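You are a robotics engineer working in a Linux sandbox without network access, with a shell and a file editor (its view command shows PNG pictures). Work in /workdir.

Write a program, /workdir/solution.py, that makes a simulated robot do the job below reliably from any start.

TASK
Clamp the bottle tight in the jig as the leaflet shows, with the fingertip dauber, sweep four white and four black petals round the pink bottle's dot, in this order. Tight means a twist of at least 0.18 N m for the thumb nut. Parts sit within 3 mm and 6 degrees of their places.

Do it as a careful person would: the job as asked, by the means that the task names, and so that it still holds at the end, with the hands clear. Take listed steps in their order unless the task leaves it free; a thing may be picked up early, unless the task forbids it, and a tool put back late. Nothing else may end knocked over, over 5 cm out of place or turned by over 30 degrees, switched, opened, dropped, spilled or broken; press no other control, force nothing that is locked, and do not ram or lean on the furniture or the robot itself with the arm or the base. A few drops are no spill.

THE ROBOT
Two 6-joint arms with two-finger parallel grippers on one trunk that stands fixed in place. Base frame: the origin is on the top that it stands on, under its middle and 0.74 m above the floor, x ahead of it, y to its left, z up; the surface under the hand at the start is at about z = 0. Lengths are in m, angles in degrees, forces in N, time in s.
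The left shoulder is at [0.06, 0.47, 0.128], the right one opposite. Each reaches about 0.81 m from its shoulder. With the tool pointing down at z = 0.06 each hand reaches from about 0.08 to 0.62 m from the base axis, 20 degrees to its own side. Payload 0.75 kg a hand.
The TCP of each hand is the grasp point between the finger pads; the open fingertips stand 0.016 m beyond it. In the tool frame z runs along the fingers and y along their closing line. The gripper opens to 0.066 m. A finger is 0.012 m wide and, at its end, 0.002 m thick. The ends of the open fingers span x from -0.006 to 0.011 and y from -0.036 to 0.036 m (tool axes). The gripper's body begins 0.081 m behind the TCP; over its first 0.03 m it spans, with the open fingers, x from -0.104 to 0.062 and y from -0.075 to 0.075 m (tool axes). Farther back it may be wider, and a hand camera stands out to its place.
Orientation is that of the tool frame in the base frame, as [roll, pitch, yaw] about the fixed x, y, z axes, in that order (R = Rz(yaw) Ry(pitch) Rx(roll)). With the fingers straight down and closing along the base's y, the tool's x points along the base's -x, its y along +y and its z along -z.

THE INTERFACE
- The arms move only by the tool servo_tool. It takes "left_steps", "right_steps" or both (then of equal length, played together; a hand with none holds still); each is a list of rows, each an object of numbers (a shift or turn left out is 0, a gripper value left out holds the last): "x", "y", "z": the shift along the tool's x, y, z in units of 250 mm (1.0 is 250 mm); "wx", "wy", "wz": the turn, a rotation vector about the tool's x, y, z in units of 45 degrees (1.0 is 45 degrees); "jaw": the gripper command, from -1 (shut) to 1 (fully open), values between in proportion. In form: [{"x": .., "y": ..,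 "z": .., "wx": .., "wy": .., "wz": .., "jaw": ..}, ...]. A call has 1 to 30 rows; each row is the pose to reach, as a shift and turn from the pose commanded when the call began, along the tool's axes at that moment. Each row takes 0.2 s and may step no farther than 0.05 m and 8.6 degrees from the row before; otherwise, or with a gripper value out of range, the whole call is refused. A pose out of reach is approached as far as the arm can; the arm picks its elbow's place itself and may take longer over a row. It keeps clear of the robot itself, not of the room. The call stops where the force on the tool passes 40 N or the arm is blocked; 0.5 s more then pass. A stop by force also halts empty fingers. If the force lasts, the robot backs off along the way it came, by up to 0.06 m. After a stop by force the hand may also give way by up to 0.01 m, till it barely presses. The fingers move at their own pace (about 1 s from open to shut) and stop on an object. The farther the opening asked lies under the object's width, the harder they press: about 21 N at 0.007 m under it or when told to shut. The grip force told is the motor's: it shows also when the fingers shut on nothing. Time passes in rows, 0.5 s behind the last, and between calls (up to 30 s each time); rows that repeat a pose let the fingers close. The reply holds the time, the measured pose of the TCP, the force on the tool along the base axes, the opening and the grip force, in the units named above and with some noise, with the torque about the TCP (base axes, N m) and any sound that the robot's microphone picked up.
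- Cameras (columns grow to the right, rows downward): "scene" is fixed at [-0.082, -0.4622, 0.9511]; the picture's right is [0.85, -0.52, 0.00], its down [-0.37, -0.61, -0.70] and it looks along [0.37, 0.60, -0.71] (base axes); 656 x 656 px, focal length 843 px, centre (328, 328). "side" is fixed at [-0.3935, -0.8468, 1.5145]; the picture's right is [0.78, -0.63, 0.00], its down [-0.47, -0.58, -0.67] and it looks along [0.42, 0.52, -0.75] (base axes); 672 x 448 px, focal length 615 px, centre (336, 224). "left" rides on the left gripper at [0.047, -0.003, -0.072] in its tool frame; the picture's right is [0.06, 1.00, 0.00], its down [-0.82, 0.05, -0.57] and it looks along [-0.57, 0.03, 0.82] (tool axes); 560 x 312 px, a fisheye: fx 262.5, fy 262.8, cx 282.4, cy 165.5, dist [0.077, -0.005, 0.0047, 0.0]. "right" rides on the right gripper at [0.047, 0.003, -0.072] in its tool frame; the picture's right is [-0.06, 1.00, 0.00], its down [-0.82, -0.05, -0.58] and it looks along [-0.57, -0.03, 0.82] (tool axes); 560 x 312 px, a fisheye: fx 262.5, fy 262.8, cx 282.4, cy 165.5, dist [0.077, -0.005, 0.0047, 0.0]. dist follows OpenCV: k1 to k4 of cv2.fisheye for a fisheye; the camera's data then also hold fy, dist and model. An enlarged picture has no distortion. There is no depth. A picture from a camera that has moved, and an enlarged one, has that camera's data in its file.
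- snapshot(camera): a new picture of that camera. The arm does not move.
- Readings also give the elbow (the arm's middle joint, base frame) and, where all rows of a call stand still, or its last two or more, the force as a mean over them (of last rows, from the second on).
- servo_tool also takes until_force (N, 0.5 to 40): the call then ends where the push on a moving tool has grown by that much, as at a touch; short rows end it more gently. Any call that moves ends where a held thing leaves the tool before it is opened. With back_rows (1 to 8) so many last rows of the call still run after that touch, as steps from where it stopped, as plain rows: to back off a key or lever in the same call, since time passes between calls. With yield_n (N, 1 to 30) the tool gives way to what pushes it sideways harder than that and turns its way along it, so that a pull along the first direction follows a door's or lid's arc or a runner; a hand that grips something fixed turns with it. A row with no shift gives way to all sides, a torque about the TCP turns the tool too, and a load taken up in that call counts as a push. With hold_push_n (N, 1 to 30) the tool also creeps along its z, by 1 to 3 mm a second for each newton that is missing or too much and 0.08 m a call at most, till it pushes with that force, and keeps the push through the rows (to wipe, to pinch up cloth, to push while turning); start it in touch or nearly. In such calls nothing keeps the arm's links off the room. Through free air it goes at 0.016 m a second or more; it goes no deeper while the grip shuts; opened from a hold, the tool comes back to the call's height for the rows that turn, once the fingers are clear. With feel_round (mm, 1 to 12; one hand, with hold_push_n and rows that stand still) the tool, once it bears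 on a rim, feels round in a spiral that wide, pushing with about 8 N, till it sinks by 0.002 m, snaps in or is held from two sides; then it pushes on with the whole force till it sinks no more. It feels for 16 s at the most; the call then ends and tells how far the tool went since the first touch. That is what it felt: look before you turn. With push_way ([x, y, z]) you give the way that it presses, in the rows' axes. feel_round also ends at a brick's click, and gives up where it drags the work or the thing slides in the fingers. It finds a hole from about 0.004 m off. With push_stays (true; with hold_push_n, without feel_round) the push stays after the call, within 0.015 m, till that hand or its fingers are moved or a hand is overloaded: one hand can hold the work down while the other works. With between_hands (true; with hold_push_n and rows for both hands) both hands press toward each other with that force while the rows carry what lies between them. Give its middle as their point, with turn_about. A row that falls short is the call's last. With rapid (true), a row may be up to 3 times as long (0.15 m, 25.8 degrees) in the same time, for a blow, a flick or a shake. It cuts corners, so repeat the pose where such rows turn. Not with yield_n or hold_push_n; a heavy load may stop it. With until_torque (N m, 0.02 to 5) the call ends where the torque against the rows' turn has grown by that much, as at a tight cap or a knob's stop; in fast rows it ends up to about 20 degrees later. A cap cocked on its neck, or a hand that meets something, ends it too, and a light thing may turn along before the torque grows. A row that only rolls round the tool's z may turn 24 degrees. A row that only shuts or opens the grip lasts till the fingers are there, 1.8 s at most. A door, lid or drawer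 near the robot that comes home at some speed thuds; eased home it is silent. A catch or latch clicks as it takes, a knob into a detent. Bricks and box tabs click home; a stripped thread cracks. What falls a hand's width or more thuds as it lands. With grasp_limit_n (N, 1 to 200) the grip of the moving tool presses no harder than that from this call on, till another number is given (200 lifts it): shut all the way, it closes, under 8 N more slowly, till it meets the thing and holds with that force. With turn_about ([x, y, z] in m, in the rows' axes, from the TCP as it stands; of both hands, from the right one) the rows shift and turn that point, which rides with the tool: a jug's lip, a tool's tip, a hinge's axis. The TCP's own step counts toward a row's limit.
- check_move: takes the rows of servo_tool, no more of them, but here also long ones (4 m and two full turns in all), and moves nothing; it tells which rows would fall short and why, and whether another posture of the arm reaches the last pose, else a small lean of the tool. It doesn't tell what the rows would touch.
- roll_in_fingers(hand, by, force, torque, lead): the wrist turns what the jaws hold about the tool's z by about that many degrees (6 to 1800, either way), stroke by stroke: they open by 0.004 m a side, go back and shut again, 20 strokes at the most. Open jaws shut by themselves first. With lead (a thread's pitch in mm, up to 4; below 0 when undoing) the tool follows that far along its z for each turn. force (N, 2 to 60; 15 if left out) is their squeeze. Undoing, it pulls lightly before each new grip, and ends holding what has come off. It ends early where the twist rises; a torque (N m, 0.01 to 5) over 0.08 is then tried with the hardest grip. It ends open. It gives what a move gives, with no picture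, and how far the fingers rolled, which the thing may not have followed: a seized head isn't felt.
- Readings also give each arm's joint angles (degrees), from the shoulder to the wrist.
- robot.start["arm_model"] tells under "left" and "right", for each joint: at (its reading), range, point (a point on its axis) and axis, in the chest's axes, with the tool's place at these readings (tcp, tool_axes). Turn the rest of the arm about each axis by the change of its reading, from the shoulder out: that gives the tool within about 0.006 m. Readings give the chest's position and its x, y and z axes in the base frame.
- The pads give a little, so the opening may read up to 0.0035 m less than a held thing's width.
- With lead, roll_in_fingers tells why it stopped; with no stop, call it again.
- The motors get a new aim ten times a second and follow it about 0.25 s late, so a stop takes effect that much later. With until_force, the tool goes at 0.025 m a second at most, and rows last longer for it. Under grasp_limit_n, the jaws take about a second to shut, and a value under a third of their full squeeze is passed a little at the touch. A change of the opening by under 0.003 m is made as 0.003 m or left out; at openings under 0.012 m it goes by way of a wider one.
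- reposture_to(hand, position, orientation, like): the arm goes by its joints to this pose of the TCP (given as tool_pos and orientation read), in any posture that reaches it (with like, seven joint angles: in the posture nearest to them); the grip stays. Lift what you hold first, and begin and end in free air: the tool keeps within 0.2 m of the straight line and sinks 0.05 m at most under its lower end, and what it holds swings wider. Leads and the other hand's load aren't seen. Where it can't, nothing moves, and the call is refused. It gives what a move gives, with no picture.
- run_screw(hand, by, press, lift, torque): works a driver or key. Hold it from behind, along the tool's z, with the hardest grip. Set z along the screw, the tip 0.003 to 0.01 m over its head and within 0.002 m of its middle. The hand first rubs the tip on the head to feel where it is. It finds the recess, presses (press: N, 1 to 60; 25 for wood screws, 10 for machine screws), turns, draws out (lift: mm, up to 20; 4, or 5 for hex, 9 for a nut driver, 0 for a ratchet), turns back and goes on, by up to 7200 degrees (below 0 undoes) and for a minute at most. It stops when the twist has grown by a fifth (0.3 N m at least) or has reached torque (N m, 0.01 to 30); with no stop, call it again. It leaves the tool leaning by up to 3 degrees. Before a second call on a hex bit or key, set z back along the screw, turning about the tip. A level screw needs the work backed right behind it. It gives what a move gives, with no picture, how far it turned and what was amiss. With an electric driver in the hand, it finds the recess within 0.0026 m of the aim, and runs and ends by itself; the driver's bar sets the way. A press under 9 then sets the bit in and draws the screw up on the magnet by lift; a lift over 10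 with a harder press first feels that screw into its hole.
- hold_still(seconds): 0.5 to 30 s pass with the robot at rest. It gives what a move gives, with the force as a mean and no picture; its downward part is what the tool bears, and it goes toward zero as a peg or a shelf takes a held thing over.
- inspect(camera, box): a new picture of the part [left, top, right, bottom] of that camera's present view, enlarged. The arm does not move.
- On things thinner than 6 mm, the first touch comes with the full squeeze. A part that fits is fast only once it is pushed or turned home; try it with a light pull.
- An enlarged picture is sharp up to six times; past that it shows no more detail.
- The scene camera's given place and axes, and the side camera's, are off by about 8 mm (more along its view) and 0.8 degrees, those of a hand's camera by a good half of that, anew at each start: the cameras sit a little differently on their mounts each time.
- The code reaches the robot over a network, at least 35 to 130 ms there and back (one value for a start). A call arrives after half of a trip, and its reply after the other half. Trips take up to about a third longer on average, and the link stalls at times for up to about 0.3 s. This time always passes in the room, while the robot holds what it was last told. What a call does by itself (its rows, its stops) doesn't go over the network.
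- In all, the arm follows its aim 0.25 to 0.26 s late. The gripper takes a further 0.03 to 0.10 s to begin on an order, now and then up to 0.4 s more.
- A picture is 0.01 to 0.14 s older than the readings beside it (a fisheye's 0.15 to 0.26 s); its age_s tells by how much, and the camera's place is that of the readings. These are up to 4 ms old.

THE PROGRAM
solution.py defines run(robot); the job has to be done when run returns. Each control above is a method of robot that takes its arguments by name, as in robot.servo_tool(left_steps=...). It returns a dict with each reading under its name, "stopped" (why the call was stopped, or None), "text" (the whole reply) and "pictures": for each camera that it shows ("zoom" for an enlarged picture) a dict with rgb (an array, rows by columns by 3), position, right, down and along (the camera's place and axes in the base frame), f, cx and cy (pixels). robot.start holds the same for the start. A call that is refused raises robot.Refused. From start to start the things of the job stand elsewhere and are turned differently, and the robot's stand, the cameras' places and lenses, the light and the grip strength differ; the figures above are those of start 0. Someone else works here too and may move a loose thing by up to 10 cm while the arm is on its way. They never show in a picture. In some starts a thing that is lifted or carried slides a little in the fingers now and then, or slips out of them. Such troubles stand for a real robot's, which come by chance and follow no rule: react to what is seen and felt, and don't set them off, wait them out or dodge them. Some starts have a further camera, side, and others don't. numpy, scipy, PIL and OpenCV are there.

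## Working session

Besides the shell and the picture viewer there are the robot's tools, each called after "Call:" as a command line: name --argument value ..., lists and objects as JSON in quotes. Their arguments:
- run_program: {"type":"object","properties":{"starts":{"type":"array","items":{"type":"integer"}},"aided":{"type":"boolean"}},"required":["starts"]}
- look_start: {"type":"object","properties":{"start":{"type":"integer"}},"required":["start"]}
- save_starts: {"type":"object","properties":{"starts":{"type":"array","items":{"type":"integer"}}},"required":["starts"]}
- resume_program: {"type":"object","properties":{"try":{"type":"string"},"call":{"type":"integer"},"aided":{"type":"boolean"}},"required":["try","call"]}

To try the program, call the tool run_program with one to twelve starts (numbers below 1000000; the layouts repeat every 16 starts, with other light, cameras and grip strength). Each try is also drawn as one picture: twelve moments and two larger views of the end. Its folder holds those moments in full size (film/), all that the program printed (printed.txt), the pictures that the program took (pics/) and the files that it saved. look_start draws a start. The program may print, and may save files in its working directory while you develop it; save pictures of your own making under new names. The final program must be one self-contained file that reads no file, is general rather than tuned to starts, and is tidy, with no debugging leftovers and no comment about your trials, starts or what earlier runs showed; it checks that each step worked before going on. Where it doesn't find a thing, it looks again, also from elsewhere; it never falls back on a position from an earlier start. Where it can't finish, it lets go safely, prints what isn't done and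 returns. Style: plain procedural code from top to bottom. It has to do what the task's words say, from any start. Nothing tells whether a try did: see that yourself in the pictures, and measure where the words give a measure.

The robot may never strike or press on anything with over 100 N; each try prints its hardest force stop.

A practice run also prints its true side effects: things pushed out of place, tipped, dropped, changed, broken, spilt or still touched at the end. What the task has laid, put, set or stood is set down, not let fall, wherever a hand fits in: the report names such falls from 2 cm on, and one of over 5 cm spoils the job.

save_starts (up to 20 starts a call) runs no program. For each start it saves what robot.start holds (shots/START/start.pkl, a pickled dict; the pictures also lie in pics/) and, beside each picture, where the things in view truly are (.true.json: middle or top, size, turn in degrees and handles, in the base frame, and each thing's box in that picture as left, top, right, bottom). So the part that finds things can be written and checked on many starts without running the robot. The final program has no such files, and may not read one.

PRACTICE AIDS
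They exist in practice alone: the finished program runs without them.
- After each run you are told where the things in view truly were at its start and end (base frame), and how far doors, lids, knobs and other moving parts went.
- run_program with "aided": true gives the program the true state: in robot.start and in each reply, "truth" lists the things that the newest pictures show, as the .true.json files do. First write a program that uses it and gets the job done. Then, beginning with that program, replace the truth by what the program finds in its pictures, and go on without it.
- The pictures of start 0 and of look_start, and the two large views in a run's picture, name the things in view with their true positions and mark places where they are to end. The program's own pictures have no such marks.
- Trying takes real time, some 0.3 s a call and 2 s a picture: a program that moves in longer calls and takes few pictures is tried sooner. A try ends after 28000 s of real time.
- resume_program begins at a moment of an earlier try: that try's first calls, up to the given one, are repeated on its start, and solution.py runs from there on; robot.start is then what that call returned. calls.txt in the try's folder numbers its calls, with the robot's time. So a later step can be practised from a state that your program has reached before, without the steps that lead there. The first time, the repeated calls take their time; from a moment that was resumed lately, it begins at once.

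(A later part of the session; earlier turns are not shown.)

Call:
resume_program --try "023_start0" --call 612 --aided true

```text
start 0: the program ran to its end; ended at 1038 s after 37 calls; force stops 0; side effects: none; picture: runs/032_start0/film.png
truly, at the start (base frame, m): bottle saddle middle [0.499, 0.213, 0.023], turned 6.0 degrees; end stop middle [0.43, 0.485, 0.043], turned -90.0 degrees; bottle saddle middle [0.304, 0.399, 0.023], turned 152.0 degrees; end stop middle [0.43, 0.385, 0.043], turned -90.0 degrees; neck rest middle [0.177, 0.31, 0.037], turned -140.0 degrees; clamp bar middle [0.203, 0.471, 0.007], turned 158.0 degrees; pink bottle middle [0.43, 0.1, 0.04], turned 0.0 degrees; thumb nut middle [0.361, 0.246, 0.009], turned -58.0 degrees; thumb nut middle [0.463, 0.581, 0.009], turned -14.0 degrees; fingertip dauber middle [0.432, -0.125, 0.05], turned -90.0 degrees; drying rack middle [0.28, -0.285, 0.014], turned -90.0 degrees; resin palette middle [0.445, -0.273, 0.008], turned 82.0 degrees; drying rack leaflet middle [0.624, -0.335, 0.133], turned -90.0 degrees
truly, at the end (base frame, m): bottle saddle middle [0.275, 0.005, 0.029], turned 90.0 degrees; end stop middle [0.275, -0.045, 0.045], turned -90.0 degrees; bottle saddle middle [0.275, 0.095, 0.029], turned 90.0 degrees; end stop middle [0.275, 0.264, 0.045], turned -90.0 degrees; neck rest middle [0.274, 0.2, 0.055], turned -91.0 degrees; clamp bar middle [0.276, 0.2, 0.099], turned 90.0 degrees; pink bottle middle [0.275, 0.112, 0.073], turned 0.0 degrees; thumb nut middle [0.239, 0.2, 0.115], turned -119.0 degrees; thumb nut middle [0.311, 0.2, 0.115], turned 12.0 degrees; fingertip dauber middle [0.383, -0.28, 0.123], turned -109.0 degrees; resin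 palette middle [0.445, -0.273, 0.008], turned 82.0 degrees; drying rack middle [0.28, -0.285, 0.014], turned -90.0 degrees; drying rack leaflet middle [0.624, -0.335, 0.133], turned -90.0 degrees
```

```bash
cd /workdir; ls; ls src tools; wc -l src/*; cat last.sh build.sh; ./last.sh
```

```text
__pycache__
build.sh
dev.py
dev_hooks.py
dev_vis.py
last.sh
mont.py
pics
runs
shots
solution.py
src
start0
tools
zs.py
src:
a_geom.py
b_shapes.py
c_vision.py
d_arm.py
e_plan.py
f_look.py
g_find.py
g_survey.py
h_handle.py
i_nuts.py
j_paint.py

tools:
common.py
ed.py
p2.py
p3.py
plantest.py
refine.py
sv.py
unroll.py
   63 src/a_geom.py
  190 src/b_shapes.py
  262 src/c_vision.py
  197 src/d_arm.py
  143 src/e_plan.py
  112 src/f_look.py
   95 src/g_find.py
  171 src/g_survey.py
  319 src/h_handle.py
   82 src/i_nuts.py
  195 src/j_paint.py
 1829 total
#!/bin/bash
# last.sh [n | dir]: log of the n-th last run
if [ -d "runs/$1" ] && [ -n "$1" ]; then D=runs/$1/; else D=$(ls -d runs/*/ | tail -${1:-1} | head -1); fi; echo $D $(date +%H:%M)
awk '/^   \[k/{printf " %s",$1;next}{printf "\n%s",$0}' ${D}log.txt | sed 's/  */ /g; s/stopped in row [0-9]* (\w* hand): //; s/; the commanded pose is now the measured one//' | cut -c1-170; echo; cat ${D}printed.txt | tail -20
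#!/bin/bash
# build.sh main.py : development build
cat src/[a-y]_*.py dev_hooks.py "$@" > solution.py && python3 -m py_compile solution.py
runs/032_start0/ 00:23

jig match 1.00 of 23 [-1.47 0.05 -0.17 0.01 -0.17 0.28]
jig match 1.00 of 15 [-1.13 -0.24 0.3 0.08 -0.1 0.14]
jig match 0.99 of 198 [-1.91 -0.11 -0.47 -0.01 -0.21 0.14]
jig match 1.00 of 151 [-0.61 -0.15 -0.47 0. 0.03 -0.03]
jig match 0.99 of 150 [-0.32 0.01 -0.75 -0.06 -0.09 -0.02]
 dauber [ 156. -235.52 4. 74.01] peak 0.54 colour 0.62 views 4
 paints [(0.126, array([ 443., -303.]), array([ 444., -253.]))]
dauber's block match 0.96 of 159 [-0.39 1.2 -1.56 -0.26 -0.04 0.13] [k001]
dauber match 0.83 of 84 [-0.5 0.65 1.24 -0.47 -0.3 -0. ] [k002]
dauber's block match 0.98 of 170 [-0.05 0.07 0.23 -0.22 0.01 0.33] [k003]
dauber match 0.85 of 84 [-0.63 0.36 0.01 -0.65 -0.25 -0. ] [k004]
closed 14.8
load match 0.98 of 130 [-0.1 -0.57 -0.33 -0.29 -0.4 -0. ] [k005]
way with 0 vias; gaps [17.55 20. ]
load match 0.96 of 131 [-0.29 0.02 -0.3 0.04 0.04 -0. ] [k006]
load match 0.96 of 131 [-0.03 0. -0.02 0. 0.04 -0. ] [k007]
jig match 0.94 of 89 [-0.1 0.05 -0.22 -0.01 0. 0.02]
dot by [ 2. -0.42] darkness 0.36253175
DOT [ 0.42 -53. 108.3 0.53 0.53 90. ]
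===== white -5 1032.7
load match 0.97 of 130 [ 0.12 -0. 0.18 -0.01 -0.01 0. ] [k008]
load match 0.97 of 130 [ 0.01 -0. 0.01 -0. -0.01 -0. ] [k009]
jig match 1.00 of 32 [-0.02 -0.28 0.06 0.1 0.01 -0.05]
tip before [-0.63 -0.44 0.04]
 paints []
FAILED the palette is not where it was
```

```bash
cd /workdir; cat src/a_geom.py src/b_shapes.py src/c_vision.py
```

```text
from functools import cache
from heapq import heappop, heappush
from itertools import product

import cv2
import numpy as np
from scipy.ndimage import grey_opening, median_filter
from scipy.optimize import least_squares
from scipy.spatial import ConvexHull
from scipy.spatial.transform import Rotation

MM = 0.001
DEG = np.pi / 180


# ---------------------------------------------------------------- poses (4 x 4 matrices)

def pose(p=(0, 0, 0), R=np.eye(3)):
    T = np.eye(4)
    T[:3, :3], T[:3, 3] = R, p
    return T


def shift(x=0.0, y=0.0, z=0.0):
    return pose((x, y, z))


def turn(axis, degrees):
    return pose(R=Rotation.from_euler(axis, degrees, degrees=True).as_matrix())


def inv(T):
    return pose(-T[:3, :3].T @ T[:3, 3], T[:3, :3].T)


def carry(T, points):
    return np.asarray(points) @ T[:3, :3].T + T[:3, 3]


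def from_vector(v):
    return pose(v[:3], Rotation.from_rotvec(v[3:]).as_matrix())


def to_vector(T):
    return np.r_[T[:3, 3], Rotation.from_matrix(T[:3, :3]).as_rotvec()]


def unit(v):
    return v / np.maximum(np.linalg.norm(v, axis=-1, keepdims=True), 1e-12)


def heading(T):
    return np.arctan2(T[1, 0], T[0, 0]) / DEG


def wrap(degrees, period=360):
    return (degrees + period / 2) % period - period / 2


def spread(mm, degrees):
    """Six standard deviations of a pose, from millimetres and degrees (one figure or three each)."""
    return np.r_[np.ones(3) * mm * MM, np.ones(3) * degrees * DEG]


# ---------------------------------------------------------------- shapes (built from millimetres)

def stroke(a, b, pitch=2.0):
    """Points along a straight edge, each with the edge's direction."""
    a, b = np.array(a, float), np.array(b, float)
    length = np.linalg.norm(b - a)
    trim = min(1.0 / length, 0.3)
    s = np.linspace(trim, 1 - trim, max(1, int(length / pitch)))[:, None]
    return np.c_[(a + s * (b - a)) * MM, np.tile((b - a) / length, (len(s), 1))]


def polygon(corners, pitch=2.0):
    return np.concatenate([stroke(a, b, pitch) for a, b in zip(corners, np.roll(corners, -1, 0))])


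def rectangle(y, width, depth, z, pitch=2.0):
    return polygon([(a * width / 2, y + b * depth / 2, z) for a, b in ((1, 1), (-1, 1), (-1, -1), (1, -1))], pitch)


def ring(x, y, z, radius, count=24):
    a = np.arange(count) * 2 * np.pi / count
    return np.c_[np.c_[x + radius * np.cos(a), y + radius * np.sin(a), z + 0 * a] * MM, -np.sin(a), np.cos(a), 0 * a]


def plate_edges(profile, thickness, smooth=()):
    """Edges of an upright plate with this (x, z) profile; smooth corners have no edge across."""
    half = thickness / 2
    faces = [polygon([(x, y, z) for x, z in profile]) for y in (half, -half)]
    return faces + [stroke((x, -half, z), (x, half, z), 1.0) for k, (x, z) in enumerate(profile) if k not in smooth]


def solid(points, grow=-0.25):
    """The points' convex hull: its face planes, moved outward by grow, and its corners."""
    hull = ConvexHull(np.array(points, float))
    planes = np.unique(np.round(hull.equations, 5), axis=0)
    return {"planes": np.c_[planes[:, :3], (planes[:, 3] - grow) * MM], "corners": hull.points[hull.vertices] * MM}


def block(xs, ys, zs, grow=-0.25):
    return solid([(x, y, z) for x in xs for y in ys for z in zs], grow)


def slab(profile, thickness):
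    return solid([(x, y, z) for x, z in profile for y in (thickness / 2, -thickness / 2)])


def turned(origin, axis, profile, grow=-0.4):
    """The convex solid of a (length, radius) profile turned round an axis."""
    u = np.array([0, 1.0, 0])
    v = np.cross(axis, u)
    return solid([np.array(origin) + s * np.array(axis) + r * (u * np.cos(a) + v * np.sin(a))
                  for s, r in profile for a in np.arange(12) * np.pi / 6], grow)


def lathe(origin, axis, profile, pitch=2.0):
    """Samples of a (length, radius) profile, from which a round part's contour is worked out."""
    lengths, radii = np.array(profile, float).T
    s = np.arange(lengths[0] + 0.5, lengths[-1], pitch)
    slope = np.interp(s + 0.5, lengths, radii) - np.interp(s - 0.5, lengths, radii)
    return np.array(origin) * MM, np.array(axis, float), s * MM, np.interp(s, lengths, radii) * MM, slope


def shape(edges, solids, lathes=(), tint=None):
    return {"edges": np.concatenate([np.zeros((0, 6))] + list(edges)), "solids": solids, "lathes": lathes, "tint": tint}


def skin(solids, pitch):
    """Points spread over the surface of solids, about pitch millimetres apart."""
    points = []
    for body in solids:
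        for a, b, c in body["corners"][ConvexHull(body["corners"]).simplices]:
            count = int(max(np.linalg.norm(side) for side in (a - b, b - c, c - a)) / (pitch * MM)) + 2
            u, v = np.triu_indices(count)
            points.append(a + np.outer(u, b - a) / (count - 1) + np.outer(count - 1 - v, c - a) / (count - 1))
    points = np.concatenate([body["corners"] for body in solids] + points)
    return points[np.unique(np.round(points / (0.8 * pitch * MM)), axis=0, return_index=True)[1]]


# ---------------------------------------------------------------- the things of the job

PLATE, SLOT_FLOOR, STUD_TOP = 18.0, 6.0, 123.0     # heights in the jig, whose y runs toward the bottle's neck
RACK_FLOOR = 4.0                                   # the height at which parts stand in their rack
# A tint is a set of weights for the logarithms of red, green and blue, and the least sum that counts.
TEAL, RED = ((-1, 0.5, 0.5), 0.08), ((1, -1, 0), 0.42)
YELLOW, PINK = ((0.3, 0.7, -1), 0.58), ((0.3, -1, 0.7), 0.0)
STUDS = ((36, 90), (-36, 90))
SLOTS = ((-105, 81), (-15, 81), (-154, 51), (154, 51))
BOTTLE_PROFILE = ((-145, 22), (-142, 28), (-137, 31.3), (-130, 33.4), (-120, 35.1), (-100, 35.8), (-15, 35.8),
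                  (-5, 35.4), (5, 33.6), (15, 30.1), (25, 26.3), (35, 23.3), (45, 21.5), (70, 19.3), (100, 16.4),
                  (117, 13.8), (145, 13.3))


def jig_shape():
    edges = [rectangle(0, 110, 350, PLATE, 4), rectangle(0, 110, 350, 0, 8)]
    edges += [rectangle(y, length, 13, PLATE) for y, length in SLOTS] + [ring(x, y, STUD_TOP, 3, 12) for x, y in STUDS]
    studs = [turned((x, y, 0), (0, 0, 1), ((PLATE, 4), (STUD_TOP - 1, 4))) for x, y in STUDS]
    return shape(edges, [block((-55, 55), (-175, 175), (0, PLATE))] + studs,
                 [lathe((x, y, 0), (0, 0, 1), ((PLATE + 4, 4), (STUD_TOP - 2, 4))) for x, y in STUDS])


def saddle_shape():
    profile = [(-40, 0), (40, 0), (40, 45.5), (30, 45.5), (0, 15.5), (-30, 45.5), (-40, 45.5)]
    halves = [slab([(-side, 0), (40 * side, 0), (40 * side, 45.5), (30 * side, 45.5), (-side, 14.5)], 12)
              for side in (1, -1)]
    return shape(plate_edges(profile, 11.8), halves, tint=TEAL)


def stop_shape():
    arc = [(14 + 11 * np.cos(a), 67 + 11 * np.sin(a)) for a in np.linspace(0, np.pi / 2, 4)]
    profile = [(-25, 0), (25, 0)] + arc + [(-x, z) for x, z in arc[::-1]]
    corners = [lathe((x, 0, 67), (0, 1, 0), ((-5.5, 11), (5.5, 11)), 0.7) for x in (14, -14)]
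    return shape(plate_edges(profile, 11.8, smooth=range(2, 10)), [slab(profile, 12)], corners, RED)


def rest_shape():
    profile = [(-48, 0), (48, 0), (48, 74), (20, 74), (20, 35.7), (-20, 35.7), (-20, 74), (-48, 74)]
    posts = [block((20 * side, 48 * side), (-10, 10), (0, 74)) for side in (1, -1)]
    return shape(plate_edges(profile, 19.8) + [ring(x, 0, 74, 4.8, 16) for x, _ in STUDS],
                 posts + [block((-22, 22), (-10, 10), (0, 35.7))])


def bar_shape():
    profile = [(-48, 0), (48, 0), (48, 14), (-48, 14)]
    return shape(plate_edges(profile, 19.8) + [ring(x, 0, 14, 4.8, 16) for x, _ in STUDS], [slab(profile, 20)],
                 tint=YELLOW)


def nut_shape():
    return shape([ring(0, 0, 17, 13.3, 36), ring(0, 0, 17, 4.2, 16), ring(0, 0, 5.5, 13.7, 36)],
                 [turned((0, 0, 0), (0, 0, 1), ((0, 7), (5.5, 13.7), (16, 13.7), (17, 13.3)))],
                 [lathe((0, 0, 0), (0, 0, 1), ((5.5, 13.7), (16, 13.7)), 1.0)])


def bottle_shape():
    """The bottle lies with its middle at the origin and its neck toward -x."""
    pieces = [turned((0, 0, 0), (-1, 0, 0), BOTTLE_PROFILE[a:b], -0.8) for a, b in ((0, 10), (9, 12), (11, 17))]
    ends = [ring(0, 0, -s, r, 24)[:, [2, 0, 1, 5, 3, 4]] for s, r in ((-145, 22), (144, 12))]
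    return shape(ends, pieces, [lathe((0, 0, 0), (-1, 0, 0), BOTTLE_PROFILE[:-1])], PINK)


def rack_shape():
    slots = ((-75, 83), (-25, 53), (25, 83), (75, 53))
    return shape([rectangle(0, 100, 200, 14, 3)] + [rectangle(y, length, 15, 14) for y, length in slots],
                 [block((-50, 50), (-100, 100), (0, 14))])


def dauber_shape():
    """The dauber stands on its tip."""
    foam = [(6 - 6 * np.cos(a), 6 * np.sin(a)) for a in np.linspace(0.05, np.pi / 2, 8)] + [(12, 6)]
    profiles = (foam, ((12, 8), (89, 8), (92, 6)))
    return shape([ring(0, 0, 12, 8, 36)], [turned((0, 0, 0), (0, 0, 1), profile, -0.25) for profile in profiles],
                 [lathe((0, 0, 0), (0, 0, 1), profile, 1.0) for profile in profiles])


def handle_shape():
    """What shows of the dauber above its block."""
    profile = ((32, 8), (89, 8), (92, 6))
    return shape([ring(0, 0, 92, 6.5)], [turned((0, 0, 0), (0, 0, 1), profile)], [lathe((0, 0, 0), (0, 0, 1), profile)])


def holder_shape():
    uprights = [stroke((x, y, 0), (x, y, 34)) for x in (22.5, -22.5) for y in (22.5, -22.5)]
    return shape([rectangle(0, 45, 45, 34), rectangle(0, 45, 45, 0), ring(0, 0, 34, 9.1)] + uprights,
                 [block((-22.5, 22.5), (-22.5, 22.5), (0, 34))])


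def kind(name, shape_of_part, colour, width, grips=(), height=0.0):
    """A sort of part.

    colour gives the ranges of its lightness, redness and yellowness, as logarithms and beside the table's wood.
    grips are places (x, z) on the part for the fingertips, which close along its y on this width.
    height is that of its origin over the table.
    """
    return {"name": name, "shape": shape_of_part, "skin": skin(shape_of_part["solids"], 8), "colour": colour,
            "width": width, "grips": grips, "height": height * MM}


ANY = (-9, 9)
WOOD, PAPER = (ANY, (-0.07, 0.25), (-0.12, 0.2)), ((-0.45, 9), (-0.26, -0.07), (-0.31, -0.13))
WHITE, BLACK = ((0.15, 9), (-0.3, -0.07), (-0.4, -0.15)), ((-9, -0.8), (-0.3, -0.08), (-0.4, -0.17))
SADDLE = kind("saddle", saddle_shape(), (ANY, (-9, -0.3), (-9, -0.13)), 12, ((24, 25), (32, 33), (-24, 25)))
STOP = kind("end stop", stop_shape(), (ANY, (0.32, 9), ANY), 12, ((4, 42), (4, 60)))
REST = kind("neck rest", rest_shape(), ((-9, -0.25), (-0.08, 0.22), (-0.24, 0.12)), 20, ((0, 26), (34, 62)))
BOTTLE = kind("bottle", bottle_shape(), ((-0.4, 9), (-0.13, 0.1), (-9, -0.29)), 44, height=40)
BAR = kind("clamp bar", bar_shape(), (ANY, (-0.2, 0.2), (0.22, 9)), 20, ((10, 5), (10, 8), (-10, 5), (-10, 8)))
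NUT = kind("thumb nut", nut_shape(), ((-9, -0.2), (-0.27, -0.07), (-0.4, -0.14)), 28, ((1, 6),))
HANDLE = kind("dauber", handle_shape(), (ANY, (-9, -0.22), (-0.08, 9)), 16, height=4)
DAUBER = kind("dauber", dauber_shape(), HANDLE["colour"], 16, height=4)
HOLDER = kind("dauber's block", holder_shape(), WOOD, 45)

# ---------------------------------------------------------------- pictures and edge fitting

def prepare(picture):
    """A picture's lens data, with a smoothed copy in which edges count by their contrast."""
    view = dict(picture)
    view["image"] = cv2.GaussianBlur(np.log(picture["rgb"].astype(np.float32) + 20), (0, 0), 0.7)
    view["told"] = pose(picture["position"],
                        Rotation.from_matrix(np.c_[picture["right"], picture["down"], picture["along"]]).as_matrix())
    view["camera"], view["open"] = view["told"], np.ones(picture["rgb"].shape[:2], np.uint8)
    return view


def project(view, points):
    """Pixels of points given in the camera's frame."""
    x, y, z = points[..., 0], points[..., 1], points[..., 2]
    if view.get("model") == "fisheye":
        r = np.maximum(np.hypot(x, y), 1e-9)
        angle = np.minimum(np.arctan2(r, z), 1.5)
        scale = angle * np.polyval(np.r_[view["dist"][::-1], 1], angle ** 2) / r
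    else:
        scale = 1 / np.maximum(z, 1e-3)
    return np.stack([view["cx"] + view["f"] * x * scale, view["cy"] + view.get("fy", view["f"]) * y * scale], -1)


def rays(view, pixels):
    """Unit directions of pixels in the camera's frame."""
    xy = (np.asarray(pixels, float) - [view["cx"], view["cy"]]) / [view["f"], view.get("fy", view["f"])]
    if view.get("model") != "fisheye":
        return unit(np.concatenate([xy, np.ones_like(xy[..., :1])], -1))
    table = np.linspace(0, 1.5, 300)
    angle = np.interp(np.linalg.norm(xy, axis=-1, keepdims=True),
                      table * np.polyval(np.r_[view["dist"][::-1], 1], table ** 2), table)
    return np.concatenate([unit(xy) * np.sin(angle), np.cos(angle)], -1)


def on_level(view, camera, pixels, z):
    """Where the rays through these pixels meet the level plane at height z."""
    ways = rays(view, pixels) @ camera[:3, :3].T
    return camera[:3, 3] + ways * (z - camera[2, 3]) / np.minimum(ways[..., 2:], -1e-3)


def in_frame(view, pixels, margin=3):
    rows, columns = view["rgb"].shape[:2]
    return ((pixels >= margin) & (pixels <= [columns - 1 - margin, rows - 1 - margin])).all(-1)


def sample(image, pixels):
    flat = pixels.reshape(len(pixels), -1, 2).astype(np.float32)
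    values = cv2.remap(image, flat, None, cv2.INTER_LINEAR, borderMode=cv2.BORDER_REPLICATE)
    return values.reshape(pixels.shape[:-1] + image.shape[2:])


def hidden(eye, points, things):
    """Which points lie behind a solid of these things, seen from the eye."""
    covered = np.zeros(len(points), bool)
    for thing in things:
        back = inv(thing["pose"])
        start, ends = carry(back, eye), carry(back, points)
        for body in thing["shape"]["solids"]:
            planes = body["planes"]
            gap = planes[:, :3] @ start + planes[:, 3]
            rate = (ends - start) @ planes[:, :3].T
            crossing = -gap / np.where(np.abs(rate) < 1e-12, 1e-12, rate)
            enter = np.where(rate < 0, crossing, 0).max(1)
            leave = np.where(rate >= 0, crossing, 1).min(1)
            covered |= enter < leave
    return covered


def outline(thing, eye):
    """Points and directions, in the thing's frame, of its edges and of its round parts' contours."""
    eye = carry(inv(thing["pose"]), eye)
    rows = [thing["shape"]["edges"]]
    for origin, axis, s, r, slope in thing["shape"]["lathes"]:
        along = (eye - origin) @ axis
        across = eye - origin - along * axis
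        toward, aside = unit(across), np.cross(axis, unit(across))
        cosine = (r + slope * (along - s)) / max(np.linalg.norm(across), 1e-6)
        seen = np.abs(cosine) < 0.95
        for side in (1, -1):
            out = np.outer(cosine[seen], toward) + side * np.outer(np.sqrt(1 - cosine[seen] ** 2), aside)
            points = origin + np.outer(s[seen], axis) + r[seen, None] * out
            rows.append(np.c_[points, unit(np.cross(out - np.outer(slope[seen], axis), eye - points))])
    return np.concatenate(rows)


def traces(view, relative, edges):
    """Pixels and unit normals of edge points; relative is their thing's pose in the camera's frame."""
    points = carry(relative, edges[:, :3])
    pixels = project(view, points)
    along = project(view, points + 1e-4 * edges[:, 3:] @ relative[:3, :3].T) - pixels
    return pixels, unit(along[:, ::-1] * [1, -1])


def visible_edges(view, camera, thing, blockers):
    edges = outline(thing, camera[:3, 3])
    points = carry(thing["pose"], edges[:, :3])
    sight = unit(points - camera[:3, 3])
    keep = in_frame(view, project(view, carry(inv(camera), points))) & (sight @ camera[:3, 2] > 0.3)
    keep &= np.abs((sight * (edges[:, 3:] @ thing["pose"][:3, :3].T)).sum(1)) < 0.995
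    edges, points = edges[keep], points[keep]
    return edges[~hidden(camera[:3, 3], points, [thing] + [b for b in blockers if b is not thing])]


def tinted(colours, tint):
    """How surely, from 0 to 1, these logarithmic colours are of a tint."""
    return np.clip(0.5 + (colours @ np.float32(tint[0]) - tint[1]) / 0.12, 0, 1)


def nearest_steps(view, pixels, normals, reach, tint=None):
    """For each point, the distance along its normal to the likeliest colour step, and its strength.

    With a tint, steps that have it on one side are preferred.
    """
    offsets = np.arange(-reach - 1.5, reach + 1.6, 0.5)
    tangents = normals[:, ::-1] * [1, -1]
    lines = pixels[:, None] + offsets[:, None] * normals[:, None]
    profile = sum(sample(view["image"], lines + k * tangents[:, None]) for k in (-2, -1, 0, 1, 2)) / 5
    slope = np.linalg.norm(profile[:, 4:] - profile[:, :-4], axis=-1)
    middle, before, after = slope[:, 1:-1], slope[:, :-2], slope[:, 2:]
    places = offsets[3:-3] + 0.25 * (after - before) / np.maximum(2 * middle - before - after, 1e-6)
    peaks = (middle >= before) & (middle > after)
    merit = np.where(peaks, np.sqrt(np.minimum(middle, 0.8)) * np.exp(-0.5 * (offsets[3:-3] / (0.8 * reach)) ** 2), 0)
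    if tint:
        own = tinted(profile, tint)
        merit *= 0.25 + 0.75 * np.maximum(own[:, :-6], own[:, 6:])
    best = merit.argmax(1)[:, None]
    strength = np.take_along_axis(np.where(peaks, middle, 0), best, 1)[:, 0]
    return np.where(strength > 0, np.take_along_axis(places, best, 1)[:, 0], 0), strength


def edge_rates(view, relative, edges, normals):
    """How far the edge points move along their normals as their thing shifts and turns in its own frame."""
    points = carry(relative, edges[:, :3])
    base = project(view, points)
    push = np.stack([((project(view, points + 1e-5 * axis) - base) * normals).sum(1) / 1e-5
                     for axis in relative[:3, :3].T], 1)
    return np.c_[push, np.cross(edges[:, :3], push)]


def transfer(T):
    """Carries a small shift and turn from the frame at T to the frame that T is given in."""
    A = np.zeros((6, 6))
    A[:3, :3] = A[3:, 3:] = T[:3, :3]
    A[:3, 3:] = np.cross(T[:3, 3], T[:3, :3].T).T
    return A


def fit(views, camera, things, blockers=(), doubt=None, reaches=(8, 5, 3, 2, 2)):
    """Moves the camera and the things until the things' edges lie on the pictures' colour steps.

    The views share one camera. doubt is the covariance of its pose (None: it is fixed); a thing's
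    "spread" tells how far it may be from its "guess". Each thing gets a new "pose", its "match"
    (the share of its edges that were found) and their "count". Returns the camera's pose.
    """
    first, size = camera, 6 * (len(things) + 1)
    finest = min(view["f"] for view in views)
    for reach in reaches:
        found = []
        for view in views:
            span = min(reach * (view["f"] / finest if reach > 2 else 1), 30)
            for k, thing in enumerate(things):
                edges = visible_edges(view, camera, thing, list(things) + list(blockers))
                if len(edges):
                    pixels, normals = traces(view, inv(camera) @ thing["pose"], edges)
                    offsets, strength = nearest_steps(view, pixels, normals, span, thing["shape"]["tint"])
                    crowding = np.minimum(1, view["f"] / 400) if len(views) > 1 else 1
                    found.append((view, k, edges, normals, pixels + offsets[:, None] * normals,
                                  crowding * np.clip((strength - 0.04) / 0.15, 0, 1), span))
        for _ in range(3):
            H, g = np.zeros((size, size)), np.zeros(size)
            H[:6, :6] = np.linalg.inv(np.eye(6) * 1e-14 + (0 if doubt is None else doubt))
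            g[:6] = -H[:6, :6] @ to_vector(inv(first) @ camera)
            for k, thing in enumerate(things):
                own = slice(6 * k + 6, 6 * k + 12)
                H[own, own] = np.diag(1 / (thing["spread"] ** 2 + 1e-14))
                g[own] = -H[own, own] @ to_vector(inv(thing["guess"]) @ thing["pose"])
                thing["count"], thing["hits"] = 0, 0
            for view, k, edges, normals, targets, trust, span in found:
                relative = inv(camera) @ things[k]["pose"]
                miss = ((targets - project(view, carry(relative, edges[:, :3]))) * normals).sum(1)
                scale = max(0.35 * span, 0.7)
                weight = trust / (1 + (miss / scale) ** 2) ** 2 / (2 * scale) ** 2
                J = np.zeros((len(edges), size))
                J[:, 6 * k + 6:6 * k + 12] = edge_rates(view, relative, edges, normals)
                J[:, :6] = -J[:, 6 * k + 6:6 * k + 12] @ transfer(inv(relative))
                H += J.T @ (J * weight[:, None])
                g += J.T @ (weight * miss)
                things[k]["count"] += len(edges)
                things[k]["hits"] += ((trust > 0.1) & (np.abs(miss) < 1.2 + 0.0008 * view["f"])).sum()
            step = np.linalg.solve(H, g)
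            camera = camera @ from_vector(step[:6])
            for k, thing in enumerate(things):
                thing["pose"] = thing["pose"] @ from_vector(step[6 * k + 6:6 * k + 12])
    for thing in things:
        thing["match"] = thing["hits"] / max(thing["count"], 1)
    views[0]["doubt"] = np.linalg.inv(H)[:6, :6]
    return camera


def edge_maps(view, slack):
    """For eight edge directions, how strong an edge of that direction lies within slack pixels."""
    dx, dy = (cv2.Sobel(view["image"], cv2.CV_32F, *order) / 4 for order in ((1, 0), (0, 1)))
    total = np.sqrt((dx ** 2 + dy ** 2).sum(-1)) + 1e-6
    disc = cv2.getStructuringElement(cv2.MORPH_ELLIPSE, (2 * slack + 1, 2 * slack + 1))
    maps = []
    for angle in np.arange(8) * np.pi / 8:
        part = np.linalg.norm(dx * np.cos(angle) + dy * np.sin(angle), axis=-1) / total
        strength = (np.clip((total - 0.06) / 0.25, 0, 1) * part ** 10).astype(np.float32)
        maps.append(cv2.GaussianBlur(cv2.dilate(strength, disc), (0, 0), 0.5 * slack + 0.3))
    return np.stack(maps)


def agreement(view, maps, relatives, edges):
    """Mean edge strength under a thing's edges, for many poses of it in the camera's frame."""
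    points = np.einsum("kij,nj->kni", relatives[:, :3, :3], edges[:, :3]) + relatives[:, None, :3, 3]
    pixels = project(view, points)
    along = project(view, points + 1e-3 * np.einsum("kij,nj->kni", relatives[:, :3, :3], edges[:, 3:])) - pixels
    bins = np.round(np.arctan2(-along[..., 0], along[..., 1]) * 8 / np.pi).astype(int) % 8
    inside = in_frame(view, pixels, 1)
    u, v = np.round(np.where(inside[..., None], pixels, 0)).astype(int).transpose(2, 0, 1)
    return np.where(inside, maps[bins, v, u], 0.15).mean(1)


def scatter(T, covariance, count, rng):
    """Poses drawn at random round T, with this covariance in T's own frame."""
    steps = rng.multivariate_normal(np.zeros(6), covariance, count, method="eigh")
    moves = np.tile(np.eye(4), (count, 1, 1))
    moves[:, :3, :3], moves[:, :3, 3] = Rotation.from_rotvec(steps[:, 3:]).as_matrix(), steps[:, :3]
    return T @ moves


def climb(first, covariance, merit, count):
    """The pose of the highest merit round a first one, by ever narrower random tries; merit gets them and a slack."""
    rng, seeds = np.random.default_rng(0), first[None]
    for slack, narrowing in ((5, 1.1), (3, 0.35), (2, 0.15), (1, 0.06)):
        tries = np.concatenate([seeds] + [scatter(T, covariance * narrowing ** 2, count // len(seeds), rng)
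                                          for T in seeds])
        seeds = tries[np.argsort(-merit(tries, slack))[:12]]
    return seeds[0]


def search(view, camera, thing, blockers, covariance, count=2500):
    """The pose of a thing that suits the picture's edges best, within a covariance round its pose."""
    edges = visible_edges(view, camera, thing, blockers)
    if len(edges) < 10:
        return thing["pose"]
    edges, precision = edges[::1 + len(edges) // 160], np.linalg.inv(covariance + np.eye(6) * 1e-10)

    def merit(tries, slack):
        away = inv(thing["pose"]) @ tries
        away = np.c_[away[:, :3, 3], Rotation.from_matrix(away[:, :3, :3]).as_rotvec()]
        return agreement(view, edge_maps(view, slack), inv(camera) @ tries, edges) - 0.002 * ((away @ precision) * away).sum(1)

    return climb(thing["pose"], covariance, merit, count)


def placed(shape, T, mm=0.0, degrees=0.0):
    """A thing of this shape, believed to be at T within so many millimetres and degrees."""
    return {"shape": shape, "pose": T, "guess": T, "spread": spread(np.array(mm), np.array(degrees))}
```

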